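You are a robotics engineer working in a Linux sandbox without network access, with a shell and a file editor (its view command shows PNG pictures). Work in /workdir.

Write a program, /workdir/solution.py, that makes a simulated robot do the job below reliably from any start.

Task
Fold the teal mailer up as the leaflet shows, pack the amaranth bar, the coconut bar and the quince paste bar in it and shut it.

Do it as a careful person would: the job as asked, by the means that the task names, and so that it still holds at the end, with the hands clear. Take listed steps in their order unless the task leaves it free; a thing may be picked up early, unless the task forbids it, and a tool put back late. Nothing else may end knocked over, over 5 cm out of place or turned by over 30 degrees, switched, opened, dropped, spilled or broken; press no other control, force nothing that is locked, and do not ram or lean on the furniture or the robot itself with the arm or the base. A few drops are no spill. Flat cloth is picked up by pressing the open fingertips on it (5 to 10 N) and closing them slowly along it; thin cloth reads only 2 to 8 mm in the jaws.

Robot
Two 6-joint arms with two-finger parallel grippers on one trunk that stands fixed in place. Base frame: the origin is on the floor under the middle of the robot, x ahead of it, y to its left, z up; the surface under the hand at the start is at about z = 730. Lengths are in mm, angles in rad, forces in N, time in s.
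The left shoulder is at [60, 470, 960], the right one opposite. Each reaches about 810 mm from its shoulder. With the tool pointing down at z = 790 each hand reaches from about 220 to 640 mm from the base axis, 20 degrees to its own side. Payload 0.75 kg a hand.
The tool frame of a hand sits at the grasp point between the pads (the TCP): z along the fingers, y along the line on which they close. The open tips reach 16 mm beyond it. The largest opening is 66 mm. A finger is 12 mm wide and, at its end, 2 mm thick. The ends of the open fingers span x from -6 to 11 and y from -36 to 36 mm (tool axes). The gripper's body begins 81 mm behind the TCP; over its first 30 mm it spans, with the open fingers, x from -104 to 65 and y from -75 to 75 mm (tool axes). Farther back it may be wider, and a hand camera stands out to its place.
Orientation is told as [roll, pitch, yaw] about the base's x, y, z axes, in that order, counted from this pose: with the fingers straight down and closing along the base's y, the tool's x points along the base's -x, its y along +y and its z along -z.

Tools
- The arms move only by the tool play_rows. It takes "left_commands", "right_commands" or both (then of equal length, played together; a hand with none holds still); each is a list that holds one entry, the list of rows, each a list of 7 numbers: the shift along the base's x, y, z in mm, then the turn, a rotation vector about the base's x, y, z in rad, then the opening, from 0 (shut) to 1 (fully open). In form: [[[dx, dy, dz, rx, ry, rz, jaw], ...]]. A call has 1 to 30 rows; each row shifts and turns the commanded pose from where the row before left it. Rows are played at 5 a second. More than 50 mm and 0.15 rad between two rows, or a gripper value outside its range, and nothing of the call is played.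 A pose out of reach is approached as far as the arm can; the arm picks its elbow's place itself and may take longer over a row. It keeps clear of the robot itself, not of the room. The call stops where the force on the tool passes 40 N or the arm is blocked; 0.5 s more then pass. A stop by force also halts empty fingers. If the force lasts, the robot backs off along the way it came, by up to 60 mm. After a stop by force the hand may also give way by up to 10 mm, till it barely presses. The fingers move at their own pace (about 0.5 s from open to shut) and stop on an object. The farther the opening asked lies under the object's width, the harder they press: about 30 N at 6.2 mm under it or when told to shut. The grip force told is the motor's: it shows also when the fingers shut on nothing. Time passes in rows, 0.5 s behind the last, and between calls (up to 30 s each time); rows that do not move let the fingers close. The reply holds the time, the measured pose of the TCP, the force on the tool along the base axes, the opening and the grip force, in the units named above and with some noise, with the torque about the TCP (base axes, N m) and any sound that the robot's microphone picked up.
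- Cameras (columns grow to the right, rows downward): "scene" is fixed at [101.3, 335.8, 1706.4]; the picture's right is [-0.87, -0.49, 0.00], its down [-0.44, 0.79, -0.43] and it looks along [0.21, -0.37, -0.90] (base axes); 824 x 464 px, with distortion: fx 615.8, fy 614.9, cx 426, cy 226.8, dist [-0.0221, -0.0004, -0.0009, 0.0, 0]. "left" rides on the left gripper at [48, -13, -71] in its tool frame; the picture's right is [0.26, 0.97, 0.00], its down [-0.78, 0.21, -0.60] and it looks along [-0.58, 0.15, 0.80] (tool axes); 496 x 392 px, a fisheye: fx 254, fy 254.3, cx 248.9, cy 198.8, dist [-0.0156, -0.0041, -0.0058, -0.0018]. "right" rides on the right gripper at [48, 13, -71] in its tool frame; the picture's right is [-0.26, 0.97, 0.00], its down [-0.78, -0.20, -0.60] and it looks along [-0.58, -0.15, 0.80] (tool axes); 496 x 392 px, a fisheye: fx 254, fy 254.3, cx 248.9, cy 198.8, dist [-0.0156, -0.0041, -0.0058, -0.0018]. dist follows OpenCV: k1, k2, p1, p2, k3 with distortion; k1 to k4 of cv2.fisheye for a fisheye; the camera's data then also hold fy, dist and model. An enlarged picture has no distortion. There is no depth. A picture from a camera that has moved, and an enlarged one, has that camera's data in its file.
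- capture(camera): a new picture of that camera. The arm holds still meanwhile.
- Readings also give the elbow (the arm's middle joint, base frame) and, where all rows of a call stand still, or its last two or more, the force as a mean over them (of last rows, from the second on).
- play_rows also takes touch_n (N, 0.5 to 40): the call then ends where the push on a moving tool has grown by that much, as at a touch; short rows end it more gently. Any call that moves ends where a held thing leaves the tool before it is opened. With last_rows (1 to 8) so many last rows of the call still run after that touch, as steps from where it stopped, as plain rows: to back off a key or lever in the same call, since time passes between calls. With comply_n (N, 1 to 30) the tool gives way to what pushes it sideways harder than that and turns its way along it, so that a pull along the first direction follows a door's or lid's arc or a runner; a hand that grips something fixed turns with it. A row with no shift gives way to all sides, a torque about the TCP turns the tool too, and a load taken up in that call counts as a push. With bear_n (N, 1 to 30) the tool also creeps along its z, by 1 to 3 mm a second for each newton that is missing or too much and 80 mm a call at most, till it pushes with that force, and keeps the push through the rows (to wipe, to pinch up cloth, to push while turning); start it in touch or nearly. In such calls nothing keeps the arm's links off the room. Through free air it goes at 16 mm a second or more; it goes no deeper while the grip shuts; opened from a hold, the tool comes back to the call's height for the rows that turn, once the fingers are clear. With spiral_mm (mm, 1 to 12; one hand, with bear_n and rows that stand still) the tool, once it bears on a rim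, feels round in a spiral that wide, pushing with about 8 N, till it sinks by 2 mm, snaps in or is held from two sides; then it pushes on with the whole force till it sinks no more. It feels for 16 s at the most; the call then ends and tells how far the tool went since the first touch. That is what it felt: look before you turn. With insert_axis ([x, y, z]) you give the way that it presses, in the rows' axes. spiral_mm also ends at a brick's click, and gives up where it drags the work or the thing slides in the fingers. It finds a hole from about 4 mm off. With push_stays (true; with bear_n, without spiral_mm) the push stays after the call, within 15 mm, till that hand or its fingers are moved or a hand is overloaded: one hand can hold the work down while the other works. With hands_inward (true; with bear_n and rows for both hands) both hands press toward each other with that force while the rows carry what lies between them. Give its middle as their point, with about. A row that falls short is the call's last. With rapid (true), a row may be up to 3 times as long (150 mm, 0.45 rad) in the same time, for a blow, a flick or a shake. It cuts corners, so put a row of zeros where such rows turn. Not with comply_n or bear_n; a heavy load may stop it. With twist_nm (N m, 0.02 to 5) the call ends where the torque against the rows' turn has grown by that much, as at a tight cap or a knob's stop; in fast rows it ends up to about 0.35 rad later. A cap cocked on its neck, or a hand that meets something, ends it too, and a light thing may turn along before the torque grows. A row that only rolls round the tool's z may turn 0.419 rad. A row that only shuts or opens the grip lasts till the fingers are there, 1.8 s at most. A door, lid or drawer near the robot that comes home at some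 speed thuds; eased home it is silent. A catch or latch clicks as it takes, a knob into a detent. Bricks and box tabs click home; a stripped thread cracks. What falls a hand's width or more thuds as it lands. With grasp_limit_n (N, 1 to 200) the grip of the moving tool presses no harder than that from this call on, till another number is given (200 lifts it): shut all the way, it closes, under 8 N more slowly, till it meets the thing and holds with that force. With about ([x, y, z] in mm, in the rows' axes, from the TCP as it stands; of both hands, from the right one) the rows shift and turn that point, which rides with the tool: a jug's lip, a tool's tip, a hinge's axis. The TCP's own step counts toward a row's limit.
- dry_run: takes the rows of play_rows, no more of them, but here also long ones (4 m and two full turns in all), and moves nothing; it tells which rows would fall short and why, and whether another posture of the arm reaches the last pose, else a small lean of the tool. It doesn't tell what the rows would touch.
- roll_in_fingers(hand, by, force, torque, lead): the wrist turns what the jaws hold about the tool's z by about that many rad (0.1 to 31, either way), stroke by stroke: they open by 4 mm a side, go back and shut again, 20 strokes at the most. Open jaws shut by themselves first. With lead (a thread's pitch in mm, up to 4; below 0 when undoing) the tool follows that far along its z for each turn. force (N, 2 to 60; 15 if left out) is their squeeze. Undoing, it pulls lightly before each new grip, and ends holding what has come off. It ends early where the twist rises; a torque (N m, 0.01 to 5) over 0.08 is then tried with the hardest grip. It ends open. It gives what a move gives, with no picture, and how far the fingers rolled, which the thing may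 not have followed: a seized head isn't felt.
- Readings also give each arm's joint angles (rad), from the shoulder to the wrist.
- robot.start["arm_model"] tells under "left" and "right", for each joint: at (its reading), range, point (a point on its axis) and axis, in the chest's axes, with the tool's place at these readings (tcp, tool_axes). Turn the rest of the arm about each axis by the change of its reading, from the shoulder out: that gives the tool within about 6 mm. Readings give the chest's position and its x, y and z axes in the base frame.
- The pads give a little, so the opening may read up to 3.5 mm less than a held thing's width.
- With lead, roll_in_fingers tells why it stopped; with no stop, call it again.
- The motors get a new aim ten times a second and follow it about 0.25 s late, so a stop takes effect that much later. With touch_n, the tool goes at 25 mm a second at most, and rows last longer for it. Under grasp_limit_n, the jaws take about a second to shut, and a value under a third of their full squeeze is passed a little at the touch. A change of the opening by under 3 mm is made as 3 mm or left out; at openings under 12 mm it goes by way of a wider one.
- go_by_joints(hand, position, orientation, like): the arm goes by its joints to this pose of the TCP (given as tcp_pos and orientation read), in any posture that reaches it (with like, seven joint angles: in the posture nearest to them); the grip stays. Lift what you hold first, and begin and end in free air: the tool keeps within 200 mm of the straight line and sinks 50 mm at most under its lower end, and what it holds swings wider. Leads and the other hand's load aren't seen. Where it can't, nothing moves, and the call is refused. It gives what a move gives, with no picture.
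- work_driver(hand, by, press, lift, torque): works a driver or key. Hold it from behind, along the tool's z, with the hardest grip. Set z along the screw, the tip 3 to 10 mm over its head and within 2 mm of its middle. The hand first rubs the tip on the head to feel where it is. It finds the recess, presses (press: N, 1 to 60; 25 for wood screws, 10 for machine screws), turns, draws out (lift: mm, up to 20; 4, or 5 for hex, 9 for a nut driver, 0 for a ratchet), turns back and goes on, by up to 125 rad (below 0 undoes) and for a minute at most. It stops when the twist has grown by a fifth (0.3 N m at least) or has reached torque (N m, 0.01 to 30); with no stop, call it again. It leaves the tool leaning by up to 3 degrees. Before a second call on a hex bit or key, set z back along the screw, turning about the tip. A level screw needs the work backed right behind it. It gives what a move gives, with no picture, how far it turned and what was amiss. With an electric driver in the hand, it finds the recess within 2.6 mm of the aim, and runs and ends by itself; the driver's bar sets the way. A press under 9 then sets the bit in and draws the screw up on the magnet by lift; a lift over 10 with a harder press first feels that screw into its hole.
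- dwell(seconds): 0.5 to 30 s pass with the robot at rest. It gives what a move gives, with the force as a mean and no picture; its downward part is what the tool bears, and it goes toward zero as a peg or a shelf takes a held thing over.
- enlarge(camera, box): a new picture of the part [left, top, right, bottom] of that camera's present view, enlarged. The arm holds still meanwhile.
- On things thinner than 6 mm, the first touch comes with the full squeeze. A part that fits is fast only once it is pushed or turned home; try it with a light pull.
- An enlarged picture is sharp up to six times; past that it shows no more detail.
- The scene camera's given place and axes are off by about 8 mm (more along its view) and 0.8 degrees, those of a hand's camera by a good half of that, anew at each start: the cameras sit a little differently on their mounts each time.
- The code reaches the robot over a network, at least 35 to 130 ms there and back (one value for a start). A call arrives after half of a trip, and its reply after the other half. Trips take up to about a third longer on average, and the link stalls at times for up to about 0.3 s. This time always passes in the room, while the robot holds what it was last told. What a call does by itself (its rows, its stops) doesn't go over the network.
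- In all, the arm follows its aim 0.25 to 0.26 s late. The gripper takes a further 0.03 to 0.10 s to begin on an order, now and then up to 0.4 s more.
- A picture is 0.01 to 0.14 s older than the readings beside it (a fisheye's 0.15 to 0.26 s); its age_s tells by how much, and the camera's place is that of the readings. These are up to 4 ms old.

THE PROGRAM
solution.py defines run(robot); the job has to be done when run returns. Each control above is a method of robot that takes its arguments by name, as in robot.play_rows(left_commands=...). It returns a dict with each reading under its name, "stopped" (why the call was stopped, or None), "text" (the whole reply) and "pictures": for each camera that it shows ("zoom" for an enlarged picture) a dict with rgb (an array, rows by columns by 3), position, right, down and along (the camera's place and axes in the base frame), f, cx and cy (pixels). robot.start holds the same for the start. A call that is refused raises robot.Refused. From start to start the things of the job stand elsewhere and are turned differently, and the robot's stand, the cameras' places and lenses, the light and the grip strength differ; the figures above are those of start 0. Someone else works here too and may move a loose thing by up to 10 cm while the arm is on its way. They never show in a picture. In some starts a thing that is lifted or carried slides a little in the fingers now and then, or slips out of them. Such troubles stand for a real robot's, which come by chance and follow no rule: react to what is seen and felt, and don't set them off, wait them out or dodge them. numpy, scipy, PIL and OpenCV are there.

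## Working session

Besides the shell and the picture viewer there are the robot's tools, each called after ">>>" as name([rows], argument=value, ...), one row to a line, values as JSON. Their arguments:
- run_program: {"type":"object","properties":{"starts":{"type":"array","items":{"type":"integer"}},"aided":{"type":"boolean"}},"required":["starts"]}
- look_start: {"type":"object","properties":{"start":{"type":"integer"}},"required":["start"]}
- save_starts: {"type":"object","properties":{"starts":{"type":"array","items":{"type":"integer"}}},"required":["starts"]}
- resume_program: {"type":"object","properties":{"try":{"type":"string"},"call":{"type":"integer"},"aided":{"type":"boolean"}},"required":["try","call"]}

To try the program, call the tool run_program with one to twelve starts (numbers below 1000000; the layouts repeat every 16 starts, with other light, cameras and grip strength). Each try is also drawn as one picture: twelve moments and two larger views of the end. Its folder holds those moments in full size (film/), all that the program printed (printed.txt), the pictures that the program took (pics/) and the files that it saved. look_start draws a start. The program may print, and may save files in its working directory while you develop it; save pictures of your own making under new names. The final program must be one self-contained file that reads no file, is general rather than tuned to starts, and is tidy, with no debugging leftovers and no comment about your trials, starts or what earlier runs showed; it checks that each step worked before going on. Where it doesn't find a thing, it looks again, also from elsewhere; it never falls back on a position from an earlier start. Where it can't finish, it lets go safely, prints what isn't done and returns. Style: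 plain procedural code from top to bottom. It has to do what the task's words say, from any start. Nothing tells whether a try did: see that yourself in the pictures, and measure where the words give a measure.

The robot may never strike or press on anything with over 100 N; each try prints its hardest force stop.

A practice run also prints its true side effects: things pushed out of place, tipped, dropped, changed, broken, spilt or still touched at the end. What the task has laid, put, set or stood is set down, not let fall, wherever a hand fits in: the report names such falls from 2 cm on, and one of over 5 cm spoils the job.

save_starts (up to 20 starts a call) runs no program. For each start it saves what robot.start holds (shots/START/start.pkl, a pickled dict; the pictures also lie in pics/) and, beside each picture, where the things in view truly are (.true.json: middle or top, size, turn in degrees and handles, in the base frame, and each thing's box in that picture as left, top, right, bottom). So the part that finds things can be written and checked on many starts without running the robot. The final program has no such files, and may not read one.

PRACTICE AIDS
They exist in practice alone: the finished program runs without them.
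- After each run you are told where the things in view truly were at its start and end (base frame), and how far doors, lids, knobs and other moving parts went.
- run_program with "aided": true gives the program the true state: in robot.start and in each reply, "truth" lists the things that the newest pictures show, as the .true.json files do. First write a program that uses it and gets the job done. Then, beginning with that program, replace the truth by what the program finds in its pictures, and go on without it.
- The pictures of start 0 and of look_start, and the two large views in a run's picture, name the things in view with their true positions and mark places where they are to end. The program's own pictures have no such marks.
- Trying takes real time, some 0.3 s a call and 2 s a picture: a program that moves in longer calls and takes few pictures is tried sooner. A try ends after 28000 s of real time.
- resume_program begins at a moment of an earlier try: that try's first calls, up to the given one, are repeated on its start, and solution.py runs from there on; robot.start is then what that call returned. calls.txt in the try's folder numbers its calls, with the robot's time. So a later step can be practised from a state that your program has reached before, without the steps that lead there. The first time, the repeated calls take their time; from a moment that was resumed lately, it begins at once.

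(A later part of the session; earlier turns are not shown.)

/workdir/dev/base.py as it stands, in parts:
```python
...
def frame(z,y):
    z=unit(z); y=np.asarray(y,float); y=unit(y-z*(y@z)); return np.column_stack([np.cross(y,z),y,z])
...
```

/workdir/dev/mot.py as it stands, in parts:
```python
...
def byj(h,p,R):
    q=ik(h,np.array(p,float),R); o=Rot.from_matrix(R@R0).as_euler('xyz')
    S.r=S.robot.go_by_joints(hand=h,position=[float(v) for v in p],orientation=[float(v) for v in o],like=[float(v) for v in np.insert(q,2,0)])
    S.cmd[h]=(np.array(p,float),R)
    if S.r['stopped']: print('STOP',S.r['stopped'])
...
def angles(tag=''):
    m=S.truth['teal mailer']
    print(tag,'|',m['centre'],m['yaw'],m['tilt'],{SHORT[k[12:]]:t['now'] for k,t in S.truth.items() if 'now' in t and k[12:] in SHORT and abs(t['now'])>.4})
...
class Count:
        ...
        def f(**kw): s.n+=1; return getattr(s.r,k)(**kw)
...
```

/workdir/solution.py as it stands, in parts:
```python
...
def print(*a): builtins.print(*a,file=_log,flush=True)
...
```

View /tmp/a.png

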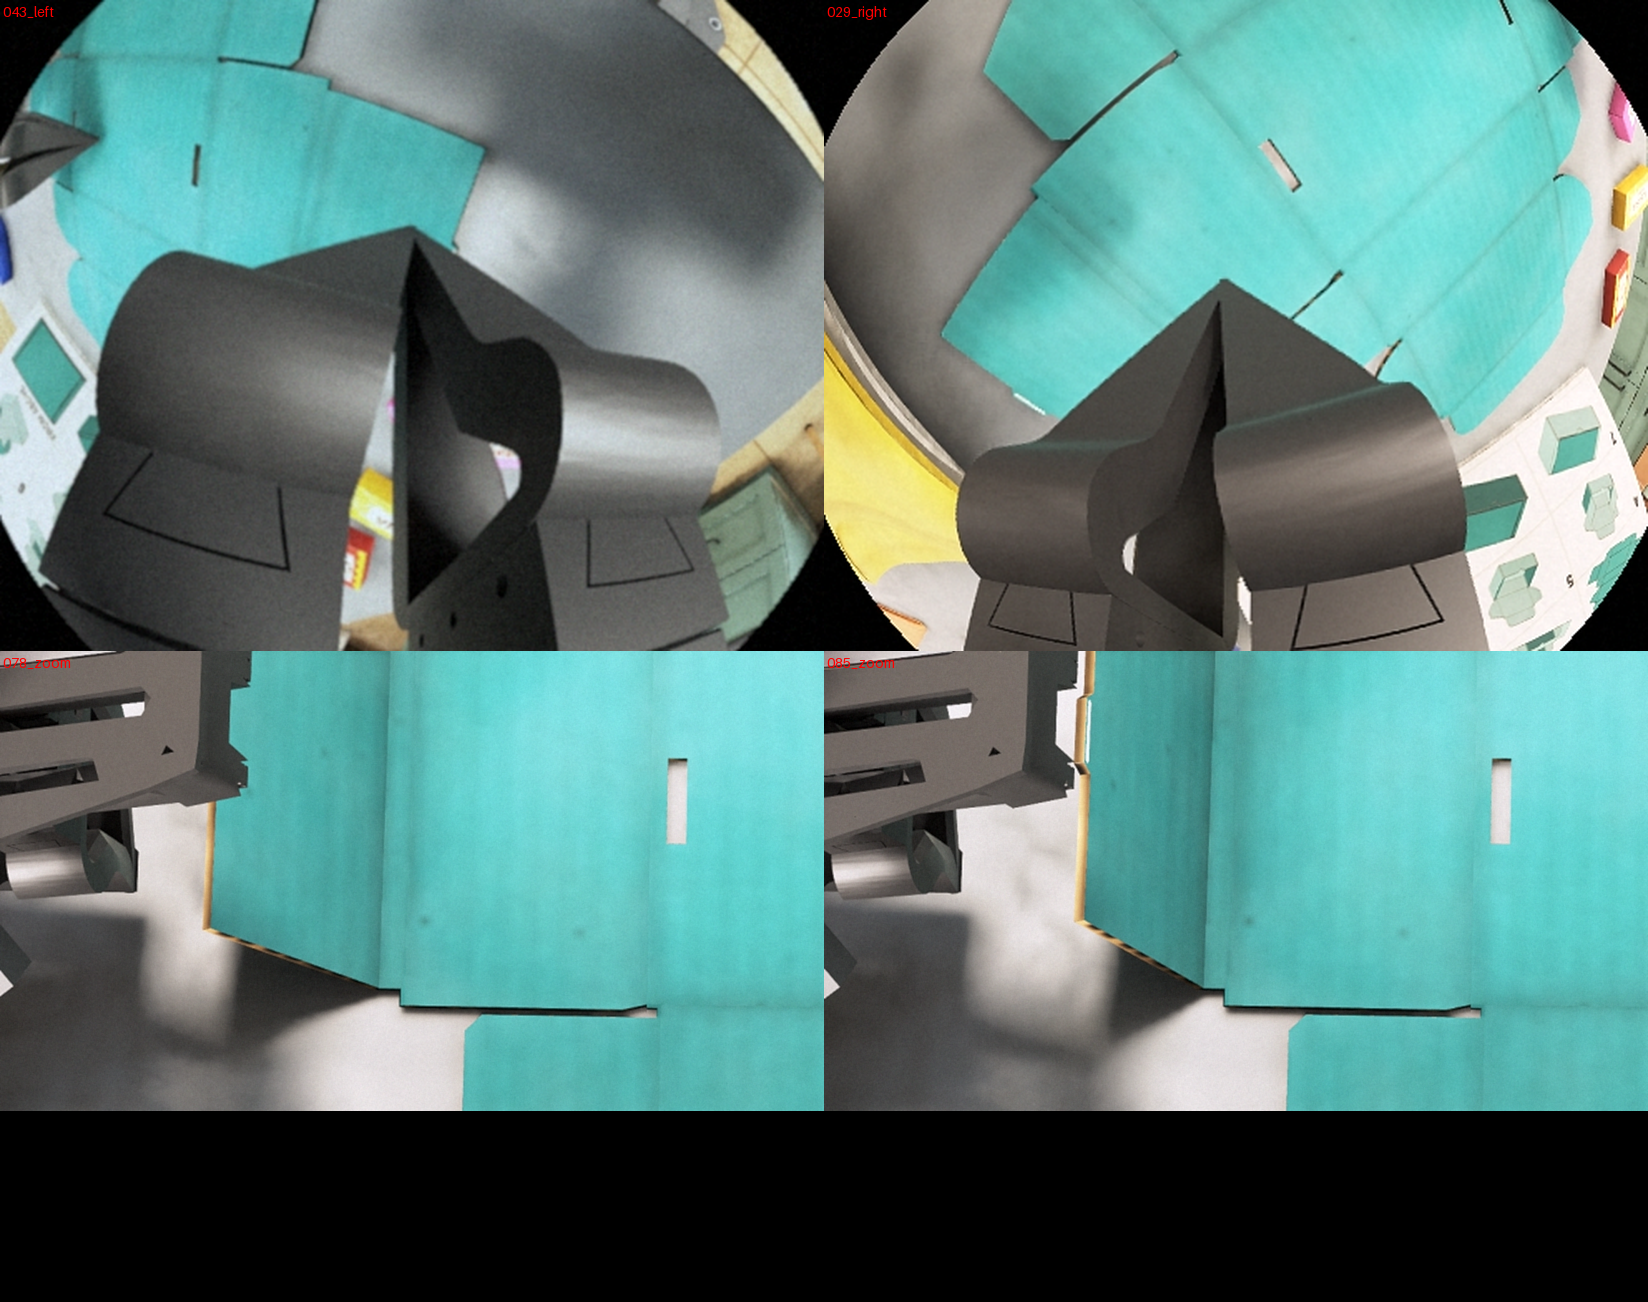

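```bash
mkdir -p /workdir/src; cd /workdir/src; cat > a_geom.py <<'E'
import time
from types import SimpleNamespace

import cv2
import numpy as np
from scipy.optimize import least_squares
from scipy.spatial.transform import Rotation

LEFT, RIGHT = 'left', 'right'
SIDE = {LEFT: 1, RIGHT: -1}
UP = np.array([0., 0., 1.])

world = SimpleNamespace()                       # robot, newest reply, scene camera
box = SimpleNamespace()                         # the mailer's place and crease angles
arms = {hand: SimpleNamespace() for hand in SIDE}


class GiveUp(Exception):
    """A step can't be finished."""


# ---------------------------------------------------------------- geometry

def unit(v):
    return np.asarray(v, float) / np.linalg.norm(v)


def turn_by(vector):
    return cv2.Rodrigues(np.asarray(vector, float))[0]


def turn_of(matrix):
    return Rotation.from_matrix(matrix).as_rotvec()


def about_y(angle):
    c, s = np.cos(angle), np.sin(angle)
    return np.array([[c, 0, s], [0, 1, 0], [-s, 0, c]])


def about_z(angle):
    c, s = np.cos(angle), np.sin(angle)
    return np.array([[c, -s, 0], [s, c, 0], [0, 0, 1]])


def heading(matrix):
    return np.arctan2(matrix[1, 0], matrix[0, 0])


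def inside(polygon, points):
    a, b = polygon[None], np.roll(polygon, -1, 0)[None]
    x, y = points[:, :1], points[:, 1:2]
    cut = a[..., 0] + (b[..., 0] - a[..., 0]) * (y - a[..., 1]) / (b[..., 1] - a[..., 1] + 1e-9)
    return (((a[..., 1] > y) != (b[..., 1] > y)) & (x < cut)).sum(1) % 2 == 1


# ---------------------------------------------------------------- the mailer
# The mailer's frame lies in the middle of its floor: x to the right wall, y to the lid, z up.

HALF_CARD = 1.5


def mailer_panels():
    """Each panel's parent, a point on its crease, the crease's direction and its flat outline."""
    def mirrored(half):
        return half + [(-x, y) for x, y in half[::-1]]

    table = {
        'floor': (None, (0, 0), (0, 0), mirrored([(83.3, -51.5), (83.3, 51.5)])),
        'front': ('floor', (0, -51.5), (-1, 0), mirrored(
            [(1, -99.2), (6, -100.8), (9.4, -104.4), (11.2, -110.1), (80.3, -110.1), (80.3, -51.5)])),
        'back': ('floor', (0, 51.5), (1, 0), mirrored([(80.3, 51.5), (80.3, 110.6)])),
        'lid': ('back', (0, 110.6), (1, 0), mirrored([(72.6, 110.6), (72.6, 210)])),
        'tuck': ('lid', (0, 210), (1, 0), mirrored(
            [(67.5, 210), (67.5, 241.4), (65.9, 249.3), (61, 256.6), (54.2, 261.2), (45.7, 262.9)]))}
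    for hand, side in SIDE.items():
        for name, parent, crease, outline in (
                ('outer', 'floor', 83.3,
                 [(83.3, -51.6), (89, -53), (142.4, -53), (142.4, 53), (89, 53), (83.3, 51.6)]),
                ('top', hand + ' outer', 142.4, [(142.4, -48.7), (149.2, -48.4), (149.2, 48.4), (142.4, 48.7)]),
                ('inner', hand + ' top', 149.2, [(149.2, -48.4), (205.6, -45.5), (205.6, 45.5), (149.2, 48.4)]),
                ('front ear', 'front', 79.9,
                 [(79.9, -108), (101.8, -106.8), (127, -92.4), (127, -59), (122.8, -54.7), (79.9, -54.7)]),
                ('back ear', 'back', 79.9,
                 [(79.9, 54.7), (122.8, 54.7), (127, 59), (127, 92.4), (101.8, 106.8), (79.9, 108)]),
                ('wing', 'lid', 72.1,
                 [(72.1, 113.4), (80, 114.4), (85.8, 116.7), (96.6, 123.6), (105.8, 132.6), (114, 143),
                  (121.9, 155.6), (121.9, 186), (72.1, 204.2)])):
            table[f'{hand} {name}'] = (parent, (-side * crease, 0), (0, side),
                                       [(-side * x, y) for x, y in outline][::-side])
    return {name: SimpleNamespace(parent=parent, pivot=np.array([*pivot, 0.]), axis=np.array([*axis, 0.]),
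                                  outline=np.array(outline, float))
            for name, (parent, pivot, axis, outline) in table.items()}


PANELS = mailer_panels()


def panel_frames(angles):
    """Turn and shift that bring each panel from the flat blank to its folded place."""
    frames = {None: (np.eye(3), np.zeros(3))}
    for name, panel in PANELS.items():
        fold = turn_by(panel.axis * np.radians(angles.get(name, 0)))
        turn, shift = frames[panel.parent]
        frames[name] = (turn @ fold, turn @ (panel.pivot - fold @ panel.pivot) + shift)
    del frames[None]
    return frames


def cut_edges():
    """Points along the blank's outline: their panel's number, place and outward direction."""
    found = []
    for number, panel in enumerate(PANELS.values()):
        for a, b in zip(panel.outline, np.roll(panel.outline, -1, 0)):
            count = int(np.linalg.norm(b - a) / 4.5)
            along = unit(b - a)
            found += [(number, *(a + (b - a) * (i + .5) / count), 0, along[1], -along[0], 0) for i in range(count)]
    found = np.array(found)
    free = ~np.any([inside(panel.outline, found[:, 1:3] + .8 * found[:, 4:6]) for panel in PANELS.values()], 0)
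    return found[free, 0].astype(int), found[free, 1:4], found[free, 4:7]


EDGE_PANEL, EDGE_POINT, EDGE_OUT = cut_edges()


def at(x, y, z):
    """A point of the mailer's frame in the base frame."""
    return box.centre + box.turn @ [x, y, z]


def in_box(point):
    return (point - box.centre) @ box.turn


def on_panel(name, point, angles=None):
    """Where a point of the flat blank is now, or would be with some crease angles changed."""
    turn, shift = panel_frames({**box.angles, **(angles or {})})[name]
    return at(*(turn @ np.asarray(point, float) + shift))


def leaning(lean, toward, spin):
    """Fingers down, the camera on the side `spin`, the wrist leant to the side `toward` (degrees)."""
    side = np.radians(toward)
    return (turn_by(np.radians(lean) * np.array([-np.sin(side), np.cos(side), 0]))
            @ about_z(np.radians(spin)) @ np.diag([1., -1, -1]))


def tool(lean, toward, spin):
    """The same in the mailer's frame."""
    return box.turn @ leaning(lean, toward, spin)

E
cat > b_arm.py <<'E'

# ---------------------------------------------------------------- the arms

DOWN = np.diag([-1., 1., -1.])                  # the tool's axes at orientation zero
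TIP = np.array([3.5, 0, 17.3])                  # between the fingers' ends, in the tool frame
OPENING = 66.
LINKS = np.array([(0, 0, 0), (60, 0, 300), (0, 0, 0), (0, 0, 300), (0, 0, 0), (0, 0, 200.)])
FRICTION = np.array([3, 22, 9.5, 4, 4, 5]) * 1e-3       # how far each joint trails its command
ERROR_SPREAD = np.array([.02, .02, .02, .04, .04, .04, 4, 4, 3, 1.5, 1.5, 1.5])


def shoulder(hand):
    return np.array([60., 470 * SIDE[hand], 960])


def forward(hand, joints):
    place, turn = shoulder(hand), np.eye(3)
    for number, (angle, link) in enumerate(zip(joints, LINKS)):
        turn = turn @ (about_y(angle) if number in (1, 2, 4) else about_z(-SIDE[hand] * angle))
        place = place + turn @ link
    return place, turn


def inverse(hand, place, turn, near=None):
    """The joint angles for a pose of the TCP, or None out of reach."""
    side, upper, bend = SIDE[hand], np.hypot(60, 300), np.arctan2(60, 300)
    wrist = place - 200 * turn[:, 2] - shoulder(hand)
    span = np.linalg.norm(wrist)
    if span > upper + 299.5:
        return None
    swing = np.arctan2(wrist[1], wrist[0])
    lift = (np.arctan2(np.hypot(*wrist[:2]), wrist[2]) - bend
            - np.arccos(np.clip((upper ** 2 + span ** 2 - 300 ** 2) / (2 * upper * span), -1, 1)))
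    elbow = np.pi + bend - np.arccos(np.clip((upper ** 2 + 300 ** 2 - span ** 2) / (600 * upper), -1, 1))
    rest = (about_z(swing) @ about_y(lift + elbow)).T @ turn
    postures = [np.array([-side * swing, lift, elbow, -side * np.arctan2(g * rest[1, 2], g * rest[0, 2]),
                          g * np.arccos(np.clip(rest[2, 2], -1, 1)),
                          -side * np.arctan2(g * rest[2, 1], -g * rest[2, 0])]) for g in (1, -1)]
    return postures[0] if near is None else min(postures, key=lambda q: np.abs(q - near)[3:5].sum())


def read_pose(hand):
    reply = world.reply
    return (np.array(reply[hand + '_tcp_pos'], float),
            Rotation.from_euler('xyz', reply[hand + '_orientation']).as_matrix() @ DOWN)


def read_joints(hand):
    told = np.delete(np.array(world.reply[hand + '_joint angles'], float), 2)
    exact = inverse(hand, *read_pose(hand), told)
    return told if exact is None else exact


def tip_at(hand, joints, errors=None):
    """The fingertips' true pose at these readings, given the arm's measured errors."""
    errors = arms[hand].errors if errors is None else errors
    place, turn = forward(hand, joints + errors[:6])
    return place + errors[6:9] + turn @ (errors[9:] + TIP), turn


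def tip_pose(hand, joints=None):
    place, turn = tip_at(hand, read_joints(hand) if joints is None else joints)
    return place + arms[hand].offset, turn


def joints_for(hand, tip, turn, near=None):
    arm = arms[hand]
    joints = inverse(hand, tip - arm.offset - arm.errors[6:9] - turn @ (arm.errors[9:] + TIP), turn, near)
    if joints is None or inverse(hand, *forward(hand, joints - arm.errors[:6])) is None:
        raise GiveUp(f'a place is out of the {hand} arm\'s reach')
    return joints - arm.errors[:6]


def trail(hand):
    """How far the commanded joints are ahead of the read ones."""
    joints = read_joints(hand)
    commanded = inverse(hand, *arms[hand].command, joints)
    return arms[hand].sag if commanded is None else commanded - joints


def anchor(hand):
    """Plan on from where the arm has really got to."""
    arm = arms[hand]
    arm.joints, arm.lead = read_joints(hand), trail(hand)
    arm.travelled = np.zeros(6)


def rows_through(hand, postures):
    """Rows through (joints, jaw) pairs, with each joint's command led by its friction and sag."""
    arm, rows = arms[hand], []
    moved_at = arm.joints
    for joints, jaw in postures:
        change = joints - moved_at
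        moves = np.abs(change) > .0012
        arm.lead = np.where(moves, np.sign(change) * FRICTION + arm.sag, arm.lead)
        arm.travelled = np.where(moves, change + arm.travelled * (change * arm.travelled > 0), arm.travelled)
        moved_at = np.where(moves, joints, moved_at)
        place, turn = forward(hand, joints + arm.lead)
        shift, twist = place - arm.command[0], turn_of(turn @ arm.command[1].T)
        count = int(max(np.linalg.norm(shift) / 48, np.linalg.norm(twist) / .145)) + 1
        rows += [[*map(float, shift / count), *map(float, twist / count), float(jaw)]] * count
        arm.command, arm.joints, arm.jaw = (place, turn), joints, jaw
    return rows


def rows_along(hand, path, step):
    """Rows along straight pieces to each (tip, turn, jaw), from the planned pose; None keeps a value."""
    arm, postures = arms[hand], []
    joints, jaw = arm.joints, arm.jaw
    tip, turn = tip_pose(hand, joints)
    for next_tip, next_turn, next_jaw in path:
        arm.turn = arm.turn if next_turn is None else next_turn
        next_jaw = jaw if next_jaw is None else next_jaw
        twist = turn_of(arm.turn @ turn.T)
        count = int(max(np.linalg.norm(next_tip - tip), 130 * np.linalg.norm(twist)) / step) + 1
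        for part in np.arange(1, count + 1) / count:
            joints = joints_for(hand, tip + (next_tip - tip) * part, turn_by(twist * part) @ turn, joints)
            postures.append((joints, jaw + (next_jaw - jaw) * part))
        tip, turn, jaw = next_tip, arm.turn, next_jaw
    return rows_through(hand, postures)


def lost_command(hand, released):
    """After a call that changed the commanded pose by itself."""
    arm = arms[hand]
    arm.command = read_pose(hand) if released else forward(hand, read_joints(hand) + arm.sag)
    anchor(hand)


def play(rows, **options):
    """Play the rows of one hand or both. False if they were cut short."""
    length = max(map(len, rows.values()))
    rows = {hand: part + [[0.] * 6 + part[-1][6:]] * (length - len(part)) for hand, part in rows.items()}
    for first in range(0, length, 30):
        reply = world.reply = world.robot.play_rows(
            **{hand + '_commands': [part[first:first + 30]] for hand, part in rows.items()}, **options)
        if reply['stopped'] or 'out of reach' in reply['text']:
            note('CUT', reply['stopped'], [l for l in reply['text'].split('\n') if not l.startswith(('left', 'right', 'chest', 'clock'))])
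            for hand in rows:
                lost_command(hand, bool(reply['stopped']))
            return False
    return True


def follow(hand, path, step=10, **options):
    return play({hand: rows_along(hand, path, step)}, **options)


def move(hand, *tips, turn=None, jaw=None, step=10, **options):
    return follow(hand, [(tip, turn, jaw) for tip in tips], step, **options)


def learn_sag(hand):
    """After a move through free air: what the joints trail beyond their friction is sag."""
    arm, behind = arms[hand], trail(hand)
    measured = behind - np.sign(arm.travelled) * FRICTION
    arm.sag = np.where(np.abs(arm.travelled) > .015, arm.sag + .8 * (measured - arm.sag),
                       np.clip(arm.sag, behind - 1.2 * FRICTION, behind + 1.2 * FRICTION))
    anchor(hand)


def place_tip(hand, tip, turn=None, jaw=None, tries=2, step=15):
    """Straight through free air, and once more if the tip isn't there."""
    for _ in range(tries):
        anchor(hand)
        move(hand, tip, turn=turn, jaw=jaw, step=step)
        learn_sag(hand)
        if np.linalg.norm(tip_pose(hand)[0] - tip) < 1:
            break


def rows_by_joints(hand, tip, turn, jaw):
    arm = arms[hand]
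    anchor(hand)
    start, goal = arm.joints, joints_for(hand, tip, turn)
    count = int(max(np.linalg.norm(tip - tip_pose(hand)[0]) / 40, np.abs(goal - start).max() / .13)) + 1
    arm.turn = turn
    return rows_through(hand, [(start + (goal - start) * (i + 1) / count, arm.jaw if jaw is None else jaw)
                               for i in range(count)])


def travel(hand, tip, turn, jaw=None):
    """A long way through free air, straight in the joints."""
    travel_both({hand: (tip, turn, jaw)})


def travel_both(goals):
    play({hand: rows_by_joints(hand, *goal) for hand, goal in goals.items()})
    for hand in goals:
        learn_sag(hand)


def touch_down(hand, point, depth):
    """Lower the tip at this point till it is planned `depth` under what it meets; the height met."""
    aim = point[2] - depth
    for _ in range(6):
        move(hand, np.array([*point[:2], aim]), step=4)
        height = tip_pose(hand)[0][2]
        if height - aim > depth - .8:
            break
        aim = min(aim - 1.2, height - depth - .5)
    return height


def lift(hand, height, step=20):
    anchor(hand)
    move(hand, tip_pose(hand)[0] + height * UP, step=step)


def draw_back(hand, length, step=20):
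    """Leave along the fingers' own line."""
    anchor(hand)
    tip, turn = tip_pose(hand)
    move(hand, tip - length * turn[:, 2], step=step)


def wait(seconds):
    world.reply = world.robot.dwell(seconds=seconds)

E
cat > c_see.py <<'E'

# ---------------------------------------------------------------- pictures

def project(picture, points, camera):
    """Pixels of points, for a camera pose (place, axes) given in the points' frame."""
    q = (np.atleast_2d(points) - camera[0]) @ camera[1]
    model, k = picture.get('model'), picture.get('dist')
    if model == 'fisheye':
        off = np.hypot(q[:, 0], q[:, 1]) + 1e-9
        angle = np.arctan2(off, q[:, 2])
        x, y = q[:, :2].T * angle * np.polyval([*k[3::-1], 1], angle ** 2) / off
    else:
        x, y = q[:, :2].T / np.maximum(q[:, 2], 1e-3)
        if model is not None:
            r2 = np.minimum(x * x + y * y, 2)
            gain = 1 + r2 * (k[0] + r2 * (k[1] + r2 * k[4]))
            x, y = (x * gain + 2 * k[2] * x * y + k[3] * (r2 + 2 * x * x),
                    y * gain + k[2] * (r2 + 2 * y * y) + 2 * k[3] * x * y)
    return np.column_stack([picture['f'] * x + picture['cx'], picture.get('fy', picture['f']) * y + picture['cy']])


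def told_camera(picture):
    axes = np.column_stack([picture['right'], picture['down'], picture['along']]).astype(float)
    u, _, v = np.linalg.svd(axes)
    return np.array(picture['position'], float), u @ v


def sample(image, pixels):
    """Values of a one-channel image at pixels of any shape; nan outside it."""
    flat = pixels.reshape(-1, pixels.shape[-2], 2).astype(np.float32)
    values = cv2.remap(image, flat[..., 0], flat[..., 1], cv2.INTER_LINEAR, borderValue=float('nan'))
    return values.reshape(pixels.shape[:-1])


def colours(picture):
    """Per pixel: the amount of teal, its share of the brightness, and the brightness."""
    if 'teal' not in picture:
        r, g, b = cv2.split(cv2.GaussianBlur(picture['rgb'].astype(np.float32), (0, 0), .6))
        picture['teal'] = (.6 * g + .4 * b - r, (np.minimum(g, 1.15 * b) - r) / (g + 25),
                           np.maximum(np.maximum(r, g), b))
    return picture['teal']


def edge_points(angles, eye, chosen=slice(None)):
    """The outline of the faces turned to the eye: points, outward and lengthwise directions."""
    frames = list(panel_frames(angles).values())
    turns = np.array([frame[0] for frame in frames])[EDGE_PANEL[chosen]]
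    points = np.einsum('nij,nj->ni', turns, EDGE_POINT[chosen]) + np.array([f[1] for f in frames])[EDGE_PANEL[chosen]]
    out, normal = np.einsum('nij,nj->ni', turns, EDGE_OUT[chosen]), turns[:, :, 2]
    facing = np.sign(((eye - points) * normal).sum(1))
    return points + HALF_CARD * facing[:, None] * normal, out, np.cross(normal, out)


def in_plain_sight(points, angles, eye):
    seen = np.ones(len(points), bool)
    for panel, (turn, shift) in zip(PANELS.values(), panel_frames(angles).values()):
        local, source = (points - shift) @ turn, (eye - shift) @ turn
        behind = np.flatnonzero(seen & (local[:, 2] * np.sign(source[2]) < -.5))
        part = local[behind, 2:] / (local[behind, 2:] - source[2])
        seen[behind] = ~inside(panel.outline, (local[behind] + part * (source - local[behind]))[:, :2])
    return seen


def edge_pixels(picture, camera, angles):
    """For the outline points in sight: their numbers, pixels, outward directions and pixels per mm."""
    points, out, along = edge_points(angles, camera[0])
    pixels = project(picture, points, camera)
    tangent = project(picture, points + along, camera) - pixels
    across = np.column_stack([tangent[:, 1], -tangent[:, 0]]) / (np.linalg.norm(tangent, axis=1)[:, None] + 1e-9)
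    spread = ((project(picture, points + out, camera) - pixels) * across).sum(1)
    scale = picture['f'] / np.linalg.norm(points - camera[0], axis=1)
    height, width = picture['rgb'].shape[:2]
    usable = (np.abs(spread) > .12 * scale) & (np.abs(pixels - [width / 2, height / 2]) < [width / 2 - 3, height / 2 - 3]).all(1)
    if picture.get('model') == 'fisheye':
        usable &= np.linalg.norm(pixels - [picture['cx'], picture['cy']], axis=1) < .49 * width
    chosen = np.flatnonzero(usable)
    chosen = chosen[in_plain_sight(points[chosen], angles, camera[0])]
    return chosen, pixels[chosen], (across * np.sign(spread)[:, None])[chosen], scale[chosen]


def find_edges(picture, pixels, outward, reach):
    """From each pixel, the way along `outward` to where teal ends; nan if not within `reach` pixels."""
    amount, share, bright = colours(picture)
    steps = np.arange(-np.ceil(reach.max()) - 3, np.ceil(reach.max()) + 3.1, .5)
    probes = pixels[:, None] + outward[:, None] * steps[None, :, None]
    amount, share, bright = sample(amount, probes), sample(share, probes), sample(bright, probes)
    middle = steps[5:-5]
    fall = np.nan_to_num(amount[:, 3:-7] - amount[:, 7:-3]) / (np.nan_to_num(amount[:, :-10]).clip(0) + 20)
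    good = (share[:, :-10] > .2) & (np.minimum(share[:, 10:], share[:, 8:-2]) < .6 * share[:, :-10])
    score = np.where(good & (np.abs(middle) < reach[:, None] + .5), fall * np.exp(-.35 * (middle / reach[:, None]) ** 2), 0)
    best, rows = np.clip(score.argmax(1), 1, len(middle) - 2), np.arange(len(pixels))
    before, peak, after = fall[rows, best - 1], fall[rows, best], fall[rows, best + 1]
    fine = np.clip(.5 * (before - after) / np.minimum(before - 2 * peak + after, -1e-6), -1, 1)
    return np.where(score.max(1) > .12, middle[best] + .5 * fine, np.nan)


def fit_outline(picture, camera, angles, spread, loose=None, reaches=(12, 8, 5, 3, 2, 1.5), pivot=(0, 0, 0)):
    """Refine a camera's pose in the mailer's frame, and the crease angles named in `loose`.

    `spread` tells how far the pose may be off (shifts in mm, turns about `pivot` in rad) and
    `loose` the same for angles. Gives the pose, the angles, the number of outline points that
    fit, and what remains uncertain of each value."""
    names, pivot = list(loose or {}), np.asarray(pivot, float)
    spread = np.array([*spread, *[loose[name] for name in names]], float)
    nudges = np.diag([.02] * 3 + [1e-4] * 3 + [.02] * len(names))

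    def state(x):
        turn = turn_by(x[3:6])
        return ((pivot + turn @ (camera[0] - pivot) + x[:3], turn @ camera[1]),
                {**angles, **{name: angles.get(name, 0) + change for name, change in zip(names, x[6:])}})

    def misses(x):
        pose, folded = state(x)
        return ((project(picture, edge_points(folded, eye, chosen)[0], pose) - targets) * outward).sum(1) / noise

    x, fitting, information = np.zeros(len(spread)), 0, np.diag(spread ** -2)
    for reach in reaches:
        eye = state(x)[0][0]
        chosen, pixels, outward, scale = edge_pixels(picture, *state(x))
        if len(chosen) < 8:
            break
        ways = find_edges(picture, pixels, outward, np.clip(reach * scale, 2.5, 45))
        found = ~np.isnan(ways)
        chosen, outward, noise = chosen[found], outward[found], np.hypot(.6, .5 * scale[found])
        targets = pixels[found] + outward * ways[found, None]
        if len(chosen) < 8:
            break
        for _ in range(3):
            miss = misses(x)
            slopes = np.column_stack([(misses(x + nudge) - miss) / nudge.sum() for nudge in nudges])
            weight = .3 / (1 + (miss / max(reach / 2.5, .8)) ** 2)
            information = (slopes.T * weight) @ slopes + np.diag(spread ** -2)
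            x = x - np.linalg.solve(information, (slopes.T * weight) @ miss + x / spread ** 2)
        fitting = int((np.abs(misses(x)) < 1.2).sum())
    return *state(x), fitting, np.sqrt(np.diag(np.linalg.inv(information)))


# The fingers as the hand's camera sees them: outline points in the tool frame and their directions.

def finger_outline(width):
    points, directions = [], []
    for side in (1, -1):
        face = width / 2 - .08
        for a in np.linspace(2, 36, 18):
            points.append([8.5 + .209 * a, side * (face + .99 + .408 * a), TIP[2] - a])
            directions.append([.209, side * .408, -1])
        for a in np.linspace(.15, .85, 7):
            points.append([8.5 - 10.05 * a, side * face, TIP[2]])
            directions.append([1, 0, 0])
        for a in np.linspace(2, 44, 18):
            points.append([-1.55 - .339 * a, side * (face + .088 * a), TIP[2] - a])
            directions.append([.339, -side * .088, 1])
    return np.array(points), np.array(directions)


def measure_mount(hand, picture):
    """Where the hand's camera really sits in the tool frame, from the open fingers in its picture."""
    place, turn = read_pose(hand)
    told = told_camera(picture)
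    nominal = ((told[0] - place) @ turn, turn.T @ told[1])
    points, directions = finger_outline(world.reply[hand + '_width'])

    def mount(x):
        return nominal[0] + x[:3], turn_by(x[3:]) @ nominal[1]

    def outline(x):
        pixels = project(picture, points, mount(x))
        tangent = project(picture, points + .1 * directions, mount(x)) - pixels
        across = np.column_stack([tangent[:, 1], -tangent[:, 0]]) / np.linalg.norm(tangent, axis=1)[:, None]
        middles = np.repeat(pixels.reshape(2, -1, 2).mean(1), len(points) // 2, 0)
        return pixels, across * np.sign(((pixels - middles) * across).sum(1))[:, None]

    def contrast(x):
        pixels, out = outline(x)
        return np.nansum(np.clip(sample(shade, pixels + 3 * out) - sample(shade, pixels - 3 * out), -.5, .5))

    bright = colours(picture)[2]
    shade, sideways = np.log(bright + 30), np.arange(-10, 10.1, 1.25)
    x = max((np.r_[nominal[1] @ [a, b, c], 0, 0, 0] for a in sideways for b in sideways for c in (-9, -4.5, 0, 4.5, 9)),
            key=contrast)
    for reach in (7, 4, 2, 2):
        pixels, out = outline(x)
        steps = np.arange(-reach - 1, reach + 1.1, .25)
        values = sample(bright, pixels[:, None] + out[:, None] * steps[None, :, None])
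        rise = np.nan_to_num(values[:, 4:] - values[:, :-4])
        targets, clear = pixels + out * steps[2:-2][rise.argmax(1), None], rise.max(1) > 8
        x = least_squares(lambda x: np.r_[((project(picture, points, mount(x)) - targets) * out).sum(1) * clear,
                                          x / [8, 8, 8, .008, .008, .008]],
                          x, loss='cauchy', f_scale=max(.7, reach / 5), x_scale=[1, 1, 1, .005, .005, .005]).x
    return mount(x)

E
cat > /workdir/dev/lib2.py <<'E'
import sys,glob,pickle,json
def note(*a): print(*a)
for _f in('a_geom','b_arm','c_see'): exec(open(f'/workdir/src/{_f}.py').read())
np.set_printoptions(precision=2,suppress=True,linewidth=200)
def load_pic(path):
    path=path[:-4] if path.endswith('.png') else path
    d=json.load(open(path+'.json')); d['rgb']=cv2.imread(path+'.png')[...,::-1].copy(); return d
def overlay(pic,cam,ang,col=(255,0,0),im=None,k=1):
    im=cv2.resize(pic['rgb'],None,fx=k,fy=k,interpolation=cv2.INTER_CUBIC) if im is None else im
    for q in edge_pixels(pic,cam,ang)[1]: cv2.circle(im,tuple(np.round((q+.5)*k-.5).astype(int)),1,col,-1)
    return im
def out(ims,cols=2,f='/tmp/a.png'):
    h=max(i.shape[0] for i in ims); w=max(i.shape[1] for i in ims); W=np.zeros((h*((len(ims)+cols-1)//cols),w*cols,3),np.uint8)
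    for k,i in enumerate(ims): W[k//cols*h:k//cols*h+i.shape[0],k%cols*w:k%cols*w+i.shape[1]]=i
    cv2.imwrite(f,W[...,::-1])
E
cd /workdir; cat runs/013_start3/pics/078_zoom.json; echo; cat runs/013_start3/pics/043_left.json; echo; python3 - <<'E'
import pickle
d=pickle.load(open('/workdir/shots/3/start.pkl','rb'))
for k,p in d['pictures'].items(): print(k,{a:(b if a!='rgb' else b.shape) for a,b in p.items()})
print(d.keys())
E
```

```text
{"position": [2.5, -130.8, 1997.1], "right": [0.269, -0.9631, 0.0], "down": [-0.9078, -0.2536, -0.334], "along": [0.3216, 0.0898, -0.9426], "f": 5374.1, "cx": 667.6, "cy": -78.6, "age_s": 0.098}
{"position": [245.8, 83.6, 867.4], "right": [-0.4236, 0.8265, -0.3708], "down": [0.6589, 0.5621, 0.5], "along": [0.6216, -0.0324, -0.7827], "f": 254.0, "cx": 248.9, "cy": 198.8, "fy": 254.3, "dist": [-0.0156, -0.0041, -0.0058, -0.0018], "model": "fisheye", "age_s": 0.183}
scene {'position': array([   2.5, -130.8, 1997.1]), 'right': array([ 0.269 , -0.9631,  0.    ]), 'down': array([-0.9078, -0.2536, -0.334 ]), 'along': array([ 0.3216,  0.0898, -0.9426]), 'f': 615.8, 'cx': 426.0, 'cy': 226.8, 'fy': 614.9, 'dist': array([-0.0221, -0.0004, -0.0009,  0.    ,  0.    ]), 'model': 'radial', 'age_s': 0.095, 'rgb': (464, 824, 3)}
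right {'position': array([ 271.6, -139.6, 1088.4]), 'right': array([ 0.255 ,  0.9669, -0.0087]), 'down': array([ 0.7785, -0.2   ,  0.5949]), 'along': array([ 0.5735, -0.1584, -0.8037]), 'f': 254.0, 'cx': 248.9, 'cy': 198.8, 'fy': 254.3, 'dist': array([-0.0156, -0.0041, -0.0058, -0.0018]), 'model': 'fisheye', 'age_s': 0.201, 'rgb': (392, 496, 3)}
left {'position': array([ 264.6,  152.3, 1112.6]), 'right': array([-0.2548,  0.967 ,  0.01  ]), 'down': array([0.781 , 0.1997, 0.5918]), 'along': array([ 0.5703,  0.1586, -0.806 ]), 'f': 254.0, 'cx': 248.9, 'cy': 198.8, 'fy': 254.3, 'dist': array([-0.0156, -0.0041, -0.0058, -0.0018]), 'model': 'fisheye', 'age_s': 0.164, 'rgb': (392, 496, 3)}
dict_keys(['stopped', 'text', 'clock', 'left_tcp_pos', 'left_orientation', 'left_ft_force', 'left_wrist_torque', 'left_width', 'left_gripper_force', 'left_joint angles', 'left_elbow', 'right_tcp_pos', 'right_orientation', 'right_ft_force', 'right_wrist_torque', 'right_width', 'right_gripper_force', 'right_joint angles', 'right_elbow', 'chest position', 'chest axes', 'pictures', 'arm_model'])
```

```bash
cd /workdir/src; cat > d_track.py <<'E'

# ---------------------------------------------------------------- keeping track of the mailer

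TABLE = 730.
GRID_STEP = 4.
GRID = np.stack(np.meshgrid(np.arange(-100, 1000, GRID_STEP), np.arange(-800, 600, GRID_STEP), indexing='ij'), -1)


def from_above(image, picture, camera, height):
    """An image laid out on the level plane at this height, one value per grid cell."""
    points = np.column_stack([GRID.reshape(-1, 2), np.full(GRID[..., 0].size, height)])
    pixels = project(picture, points, camera)
    pixels[(points - camera[0]) @ camera[1][:, 2] < 20] = -9
    return sample(image, pixels.reshape(GRID.shape))


def search_mailer(picture, camera, turns, radius):
    """The place whose outline covers the teal best, within `radius` of the present one, and how well."""
    teal = from_above(colours(picture)[1], picture, camera, box.centre[2])
    evidence = np.where(np.isnan(teal), 0, np.where(teal > .22, 1, -.5)).astype(np.float32)
    far = np.linalg.norm(GRID - box.centre[:2], axis=2) > radius
    frames, eye, best = panel_frames(box.angles), camera[0] - box.centre, (-np.inf,)
    for change in turns:
        turn, shape = about_z(change) @ box.turn, np.zeros((161, 161), np.uint8)
        for name, panel in PANELS.items():
            corners = (np.pad(panel.outline, ((0, 0), (0, 1))) @ frames[name][0].T + frames[name][1]) @ turn.T
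            shadow = corners + (corners - eye) * corners[:, 2:] / (eye[2] - corners[:, 2:])
            cv2.fillPoly(shape, [np.round((shadow[:, 1::-1] / GRID_STEP + 80) * 16).astype(np.int32)], 1, shift=4)
        pattern = 2. * shape - cv2.dilate(shape, np.ones((11, 11), np.uint8))
        match = np.where(far, -np.inf, cv2.filter2D(evidence, -1, pattern.astype(np.float32), borderType=0))
        cell = np.unravel_index(match.argmax(), match.shape)
        if match[cell] > best[0]:
            best = (match[cell], np.array([*GRID[cell], box.centre[2]]), turn, match[cell] / shape.sum())
    return best[1:]


def in_box_frame(camera):
    return in_box(camera[0]), box.turn.T @ camera[1]


def scene_view():
    return world.robot.capture(camera='scene')['pictures']['scene']


def scene_zoom(points, margin):
    """An enlarged scene picture of these points and `margin` mm around them."""
    picture = world.scene_picture
    height, width = picture['rgb'].shape[:2]
    pixels = project(picture, points, world.scene_camera)
    room = margin * picture['f'] / np.linalg.norm(np.mean(points, 0) - world.scene_camera[0])
    low, high = pixels.min(0) - room, pixels.max(0) + room
    half = np.array([width, height]) / 2 * np.clip(((high - low) / [width, height]).max(), 1 / 6, .99)
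    middle = np.clip((low + high) / 2, half, [width, height] - half)
    area = [float(v) for v in (*(middle - half), *(middle + half))]
    return world.robot.enlarge(camera='scene', box=area)['pictures']['zoom']


def mailer_zoom(margin=25):
    return scene_zoom(edge_points(box.angles, UP)[0] @ box.turn.T + box.centre, margin)


def set_box_by(seen, camera):
    """Put the mailer where a camera, seen at this pose in its frame, says."""
    box.turn = about_z(heading(camera[1] @ seen[1].T))
    box.centre = np.array([*(camera[0] - box.turn @ seen[0])[:2], box.centre[2]])


def watch(loose=None, picture=None, shift=6.):
    """Measure the mailer's place and some crease angles with the scene camera."""
    picture = picture or mailer_zoom()
    seen, box.angles, fitting, doubt = fit_outline(
        picture, in_box_frame(world.scene_camera), box.angles, (shift, shift, .01, 1e-5, 1e-5, shift / 120), loose)
    set_box_by(seen, world.scene_camera)
    return fitting


def hand_view(hand):
    """A picture from the hand's camera at rest, and where that camera is thought to be."""
    time.sleep(.25)
    picture = world.robot.capture(camera=hand)['pictures'][hand]
    return picture, hand_camera(hand)


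def hand_camera(hand):
    (tip, turn), mount = tip_pose(hand), arms[hand].mount
    return tip + turn @ (mount[0] - TIP), turn @ mount[1]


def tip_by_camera(hand, camera):
    mount = arms[hand].mount
    turn = camera[1] @ mount[1].T
    return camera[0] - turn @ (mount[0] - TIP), turn


def sighting_misses(hand, sightings, errors):
    misses = [errors / ERROR_SPREAD]
    for joints, seen_tip, seen_turn in sightings:
        tip, turn = tip_at(hand, joints, errors)
        misses += [(tip - seen_tip) / 1.5, turn_of(turn @ seen_turn.T) / .008]
    return np.concatenate(misses)


def look(hand, loose=None):
    """Measure with the hand's camera where its fingertips are beside the mailer, and correct the arm."""
    arm = arms[hand]
    picture, camera = hand_view(hand)
    tip = tip_pose(hand)[0]
    seen, angles, fitting, doubt = fit_outline(picture, in_box_frame(camera), box.angles, (4, 4, 3, .025, .025, .025),
                                               loose, pivot=in_box(tip))
    seen_tip, seen_turn = tip_by_camera(hand, (at(*seen[0]), box.turn @ seen[1]))
    note('look', hand, fitting, doubt[:3], 'moved', (seen_tip - tip) @ box.turn, 'offset', arm.offset @ box.turn)
    if fitting < 25:
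        return False
    box.angles = angles
    if doubt[:3].max() < 1.5:
        arm.sightings = arm.sightings[-11:] + [(read_joints(hand), seen_tip, seen_turn)]
        arm.errors = least_squares(lambda errors: sighting_misses(hand, arm.sightings, errors), arm.errors,
                                   loss='soft_l1', x_scale=ERROR_SPREAD).x
    arm.offset = seen_tip - tip_at(hand, read_joints(hand))[0]
    return True


# ---------------------------------------------------------------- getting ready

def aside(hand):
    return np.array([350., 290 * SIDE[hand] - 30, 960]), DOWN


def stand_aside(*hands, jaw=None):
    travel_both({hand: (*aside(hand), jaw) for hand in hands or SIDE})


def begin(robot):
    world.robot, world.reply = robot, robot.start
    world.scene_picture = robot.start['pictures']['scene']
    world.scene_camera = told_camera(world.scene_picture)
    box.centre, box.turn, box.angles = np.array([400, -100, TABLE + HALF_CARD]), np.eye(3), {}
    for hand, arm in arms.items():
        arm.errors, arm.offset, arm.sightings = np.zeros(12), np.zeros(3), []
        arm.sag = np.array([0, -.015, 0, 0, 0, 0])
        arm.command, arm.jaw = read_pose(hand), 1.
        arm.turn = arm.command[1]
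    stand_aside(jaw=.95)


def find_blank():
    """Find the flat blank in the scene picture; gives that camera's pose in the blank's frame."""
    box.centre, box.turn, quality = search_mailer(scene_view(), world.scene_camera, np.radians(np.arange(0, 360, 4)), 500)
    if quality < .35:
        raise GiveUp('the flat mailer is not to be seen')
    picture, seen = mailer_zoom(40), in_box_frame(world.scene_camera)
    seen = fit_outline(picture, seen, {}, (20, 20, 12, .005, .005, .05), reaches=(20, 14, 9, 6))[0]
    seen, _, fitting, doubt = fit_outline(picture, seen, {}, (20, 20, 12, .012, .012, .05))
    note('scene', quality, fitting, doubt)
    return seen


def survey():
    """Look at the flat blank from several poses; that gives its place, the arms' errors and the scene camera's."""
    scene_seen, sightings = find_blank(), {hand: [] for hand in SIDE}
    middle = np.array([np.clip(box.centre[0], 330, 380), np.clip(box.centre[1], -110, -40), box.centre[2]])
    for hand, side in SIDE.items():
        for place, lean, spin in (((40, 70, 150), 18, 0), ((10, 20, 100), 35, -55), ((60, 50, 110), 25, 35)):
            travel(hand, middle + np.multiply(place, (1, side, 1)), leaning(lean, 100 * side, 180 + spin * side))
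            time.sleep(.25)
            picture = world.robot.capture(camera=hand)['pictures'][hand]
            if not hasattr(arms[hand], 'mount'):
                arms[hand].mount = measure_mount(hand, picture)
            camera = hand_camera(hand)
            centre, turn, _ = search_mailer(picture, camera, np.radians(np.arange(-10, 11, 2.5)), 70)
            seen = (camera[0] - centre) @ turn, turn.T @ camera[1]
            seen = fit_outline(picture, seen, {}, (15, 15, 12, .06, .06, .06), reaches=(25, 18, 12, 8))[0]
            seen, _, fitting, doubt = fit_outline(picture, seen, {}, (15, 15, 12, .06, .06, .06))
            note('survey', hand, fitting, doubt[:3])
            if fitting >= 50:
                sightings[hand].append((read_joints(hand), *tip_by_camera(hand, seen)))
        stand_aside(hand)
        if not sightings[hand]:
            raise GiveUp(f'the {hand} camera does not see the mailer')

    def placed(x, hand):
        return [(joints, x[:3] + about_z(x[3]) @ tip, about_z(x[3]) @ turn) for joints, tip, turn in sightings[hand]]

    def misses(x):
        return np.concatenate([[(x[2] - TABLE - HALF_CARD) / 3]] + [
            sighting_misses(hand, placed(x, hand), errors) for hand, errors in zip(SIDE, x[4:].reshape(2, -1))])

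    x = least_squares(misses, np.r_[box.centre, heading(box.turn), np.zeros(24)], loss='soft_l1',
                      x_scale=np.r_[5, 5, 5, .02, ERROR_SPREAD, ERROR_SPREAD]).x
    box.centre, box.turn = x[:3], about_z(x[3])
    world.scene_camera = at(*scene_seen[0]), box.turn @ scene_seen[1]
    for hand, errors in zip(SIDE, x[4:].reshape(2, -1)):
        arms[hand].errors, arms[hand].sightings = errors, placed(x, hand)
        note(hand, errors[:6] * 1e3, errors[6:], sighting_misses(hand, arms[hand].sightings, errors)[12:])

E
cat > /workdir/dev/harness.py <<'E'

# ---- dev harness
import builtins, pickle, traceback, copy
np.set_printoptions(precision=1, suppress=True, linewidth=220)
_log = open('log.txt', 'w'); TRUTH = {}; REC = []
def note(*a): builtins.print(*a, file=_log, flush=True)
SHORT = {'back wall': 'back', 'front wall': 'front', 'lid': 'lid', 'tuck flap': 'tuck'}
for _h in SIDE:
    for _c, _d in (('outer wall', 'outer'), ('wall top', 'top'), ('inner wall', 'inner'), ('front ear', 'front ear'), ('back ear', 'back ear'), ('lid wing', 'wing')): SHORT[_h + ' ' + _c] = _h + ' ' + _d
def true_angles(): return {SHORT[k[12:]]: t['now'] for k, t in TRUTH.items() if 'now' in t and k[12:] in SHORT}
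class Spy:
    def __init__(s, r, n=0):
        s.r, s.n, s.start, s.Refused = r, n, r.start, r.Refused; s.keep(r.start)
    def keep(s, r):
        for t in r.get('truth') or []: TRUTH[t['name']] = t
    def __getattr__(s, k):
        def f(**kw):
            s.n += 1; r = getattr(s.r, k)(**kw); s.keep(r)
            if k in ('capture', 'enlarge'):
                cam = kw['camera']
                try: pose = world.scene_camera if cam == 'scene' else hand_camera(cam)
                except Exception: pose = None
                REC.append(dict(n=s.n, kind=k, cam=cam, pose=pose, box=copy.deepcopy(vars(box)), truth=copy.deepcopy(TRUTH), fresh=[t['name'] for t in r.get('truth') or []], tips={h: tip_pose(h) for h in SIDE}, jaws={h: arms[h].jaw for h in SIDE}))
            else:
                for l in r['text'].split('\n'):
                    if not l.startswith(('left', 'right', 'chest', 'clock')) and l.strip(): note('  TEXT', s.n, l[:200])
            return r
        return f
def short(a): return ' '.join(f"{''.join(w[0] for w in k.split()[:-1]).upper()}{k.split()[-1]}={v:.0f}" for k, v in a.items() if abs(v) > 1.5)
def tell(tag=''):
    m = TRUTH.get('teal mailer')
    note(f'[{world.robot.n} t={world.reply["clock"]:.0f}]', tag, '| est', box.centre[:2], round(np.degrees(heading(box.turn)), 1), short(box.angles), *(('| true', m['centre'][:2], m['yaw'], m['tilt'], short(true_angles())) if m else ()))
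def snap(tag='', use=True):
    pic = mailer_zoom(40)
    if use and TRUTH: box.angles = true_angles()
    n = watch(picture=pic); tell(f'{tag} ({n})')
def sb(hand, tag=''):
    note('  ', tag, hand[0], 'tip', in_box(tip_pose(hand)[0]), 'plan', in_box(tip_pose(hand, arms[hand].joints)[0]), 'F', np.array(world.reply[hand + '_ft_force']) @ box.turn, 'w', world.reply[hand + '_width'])
def checkpoint(name):
    w = {k: v for k, v in vars(world).items() if k not in ('robot', 'reply')}
    pickle.dump(dict(world=w, box=vars(box), arms={h: vars(a) for h, a in arms.items()}, n=world.robot.n, truth=TRUTH), open(name + '.pkl', 'wb')); note('CHECKPOINT', name, 'after call', world.robot.n, 'clock', world.reply['clock'])
def resume(robot, path):
    d = pickle.load(open('/workdir/runs/' + path + '.pkl', 'rb')); TRUTH.update(d['truth'])
    vars(world).update(d['world']); vars(box).update(d['box'])
    for h in arms: vars(arms[h]).update(d['arms'][h])
    world.robot, world.reply = robot, robot.start; robot.n = d['n']
def run(robot):
    try: body(Spy(robot))
    except Exception: note(traceback.format_exc())
    finally: pickle.dump(REC, open('rec.pkl', 'wb'))

E
cat > /workdir/dev/mk.sh <<'E'
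cd /workdir; cat src/[a-y]_*.py dev/harness.py dev/$1.py > solution.py; python3 -m py_compile solution.py
E
cat > /workdir/dev/lg.sh <<'E'
for d in $(ls -d /workdir/runs/* | tail -${2:-1}); do echo $d; tail -n +${1:-1} $d/log.txt | cut -c1-260; done
E
cat > /workdir/dev/f1.py <<'E'
def body(robot):
    begin(robot); survey(); snap('survey'); checkpoint('c0')
E
sh /workdir/dev/mk.sh f1
cat > /workdir/dev/u1.py <<'E'
exec(open('/workdir/dev/lib2.py').read()); exec(open('/workdir/src/d_track.py').read())
import time
for s in range(16):
    d=pickle.load(open(f'/workdir/shots/{s}/start.pkl','rb')); p=d['pictures']['scene']; cam=told_camera(p)
    t=[t for t in json.load(open(f'/workdir/shots/{s}/pics/000_scene.true.json'))['things'] if t['name']=='teal mailer'][0]
    box.centre,box.turn,box.angles=np.array([400,-100,731.5]),np.eye(3),{}; t0=time.time()
    box.centre,box.turn,q=search_mailer(p,cam,np.radians(np.arange(0,360,4)),500); t1=time.time()
    seen,_,n,db=fit_outline(p,in_box_frame(cam),{},(20,20,12,.012,.012,.05))
    print(s,box.centre[:2]-t['centre'][:2],round(np.degrees(heading(box.turn))-t['yaw']),round(q,2),n,db[:3],round(t1-t0,2),round(time.time()-t1,2))
E
python3 /workdir/dev/u1.py
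```

```text
0 [13. 25.] 1 0.93 245 [0.55 0.52 2.07] 0.6 0.05
1 [0. 8.] 0 1.02 280 [0.33 0.32 1.41] 0.56 0.05
2 [ 7. -9.] 0 1.03 260 [0.31 0.25 1.4 ] 0.58 0.05
3 [15. 19.] 0 0.79 232 [0.34 0.72 2.72] 0.56 0.05
4 [-7. 15.] -2 0.79 235 [0.33 0.25 1.74] 0.56 0.05
5 [-7. 14.] -1 0.95 249 [0.33 0.29 1.46] 0.56 0.05
6 [ 1. -1.] -1 0.82 235 [0.4  0.39 1.62] 0.56 0.05
7 [ 9. 14.] 0 0.92 245 [0.32 0.42 1.45] 0.57 0.05
8 [ 3. 23.] 2 1.05 309 [1.88 1.35 1.82] 0.58 0.05
9 [-2.  9.] 0 1.08 288 [0.31 0.26 1.47] 0.57 0.05
10 [ 12. -10.] 0 0.72 192 [0.4 0.3 1.7] 0.57 0.05
11 [-5. -3.] -2 0.64 244 [0.44 0.33 1.91] 0.57 0.05
12 [15. -1.] 0 1.04 274 [0.32 0.35 1.37] 0.58 0.05
13 [ 1. 10.] 1 0.92 270 [0.33 0.62 2.12] 0.66 0.06
14 [ 14. -11.] -2 0.83 252 [0.44 0.39 2.  ] 0.61 0.05
15 [ 1. -4.] 0 0.89 205 [0.49 0.91 2.82] 0.61 0.05
```

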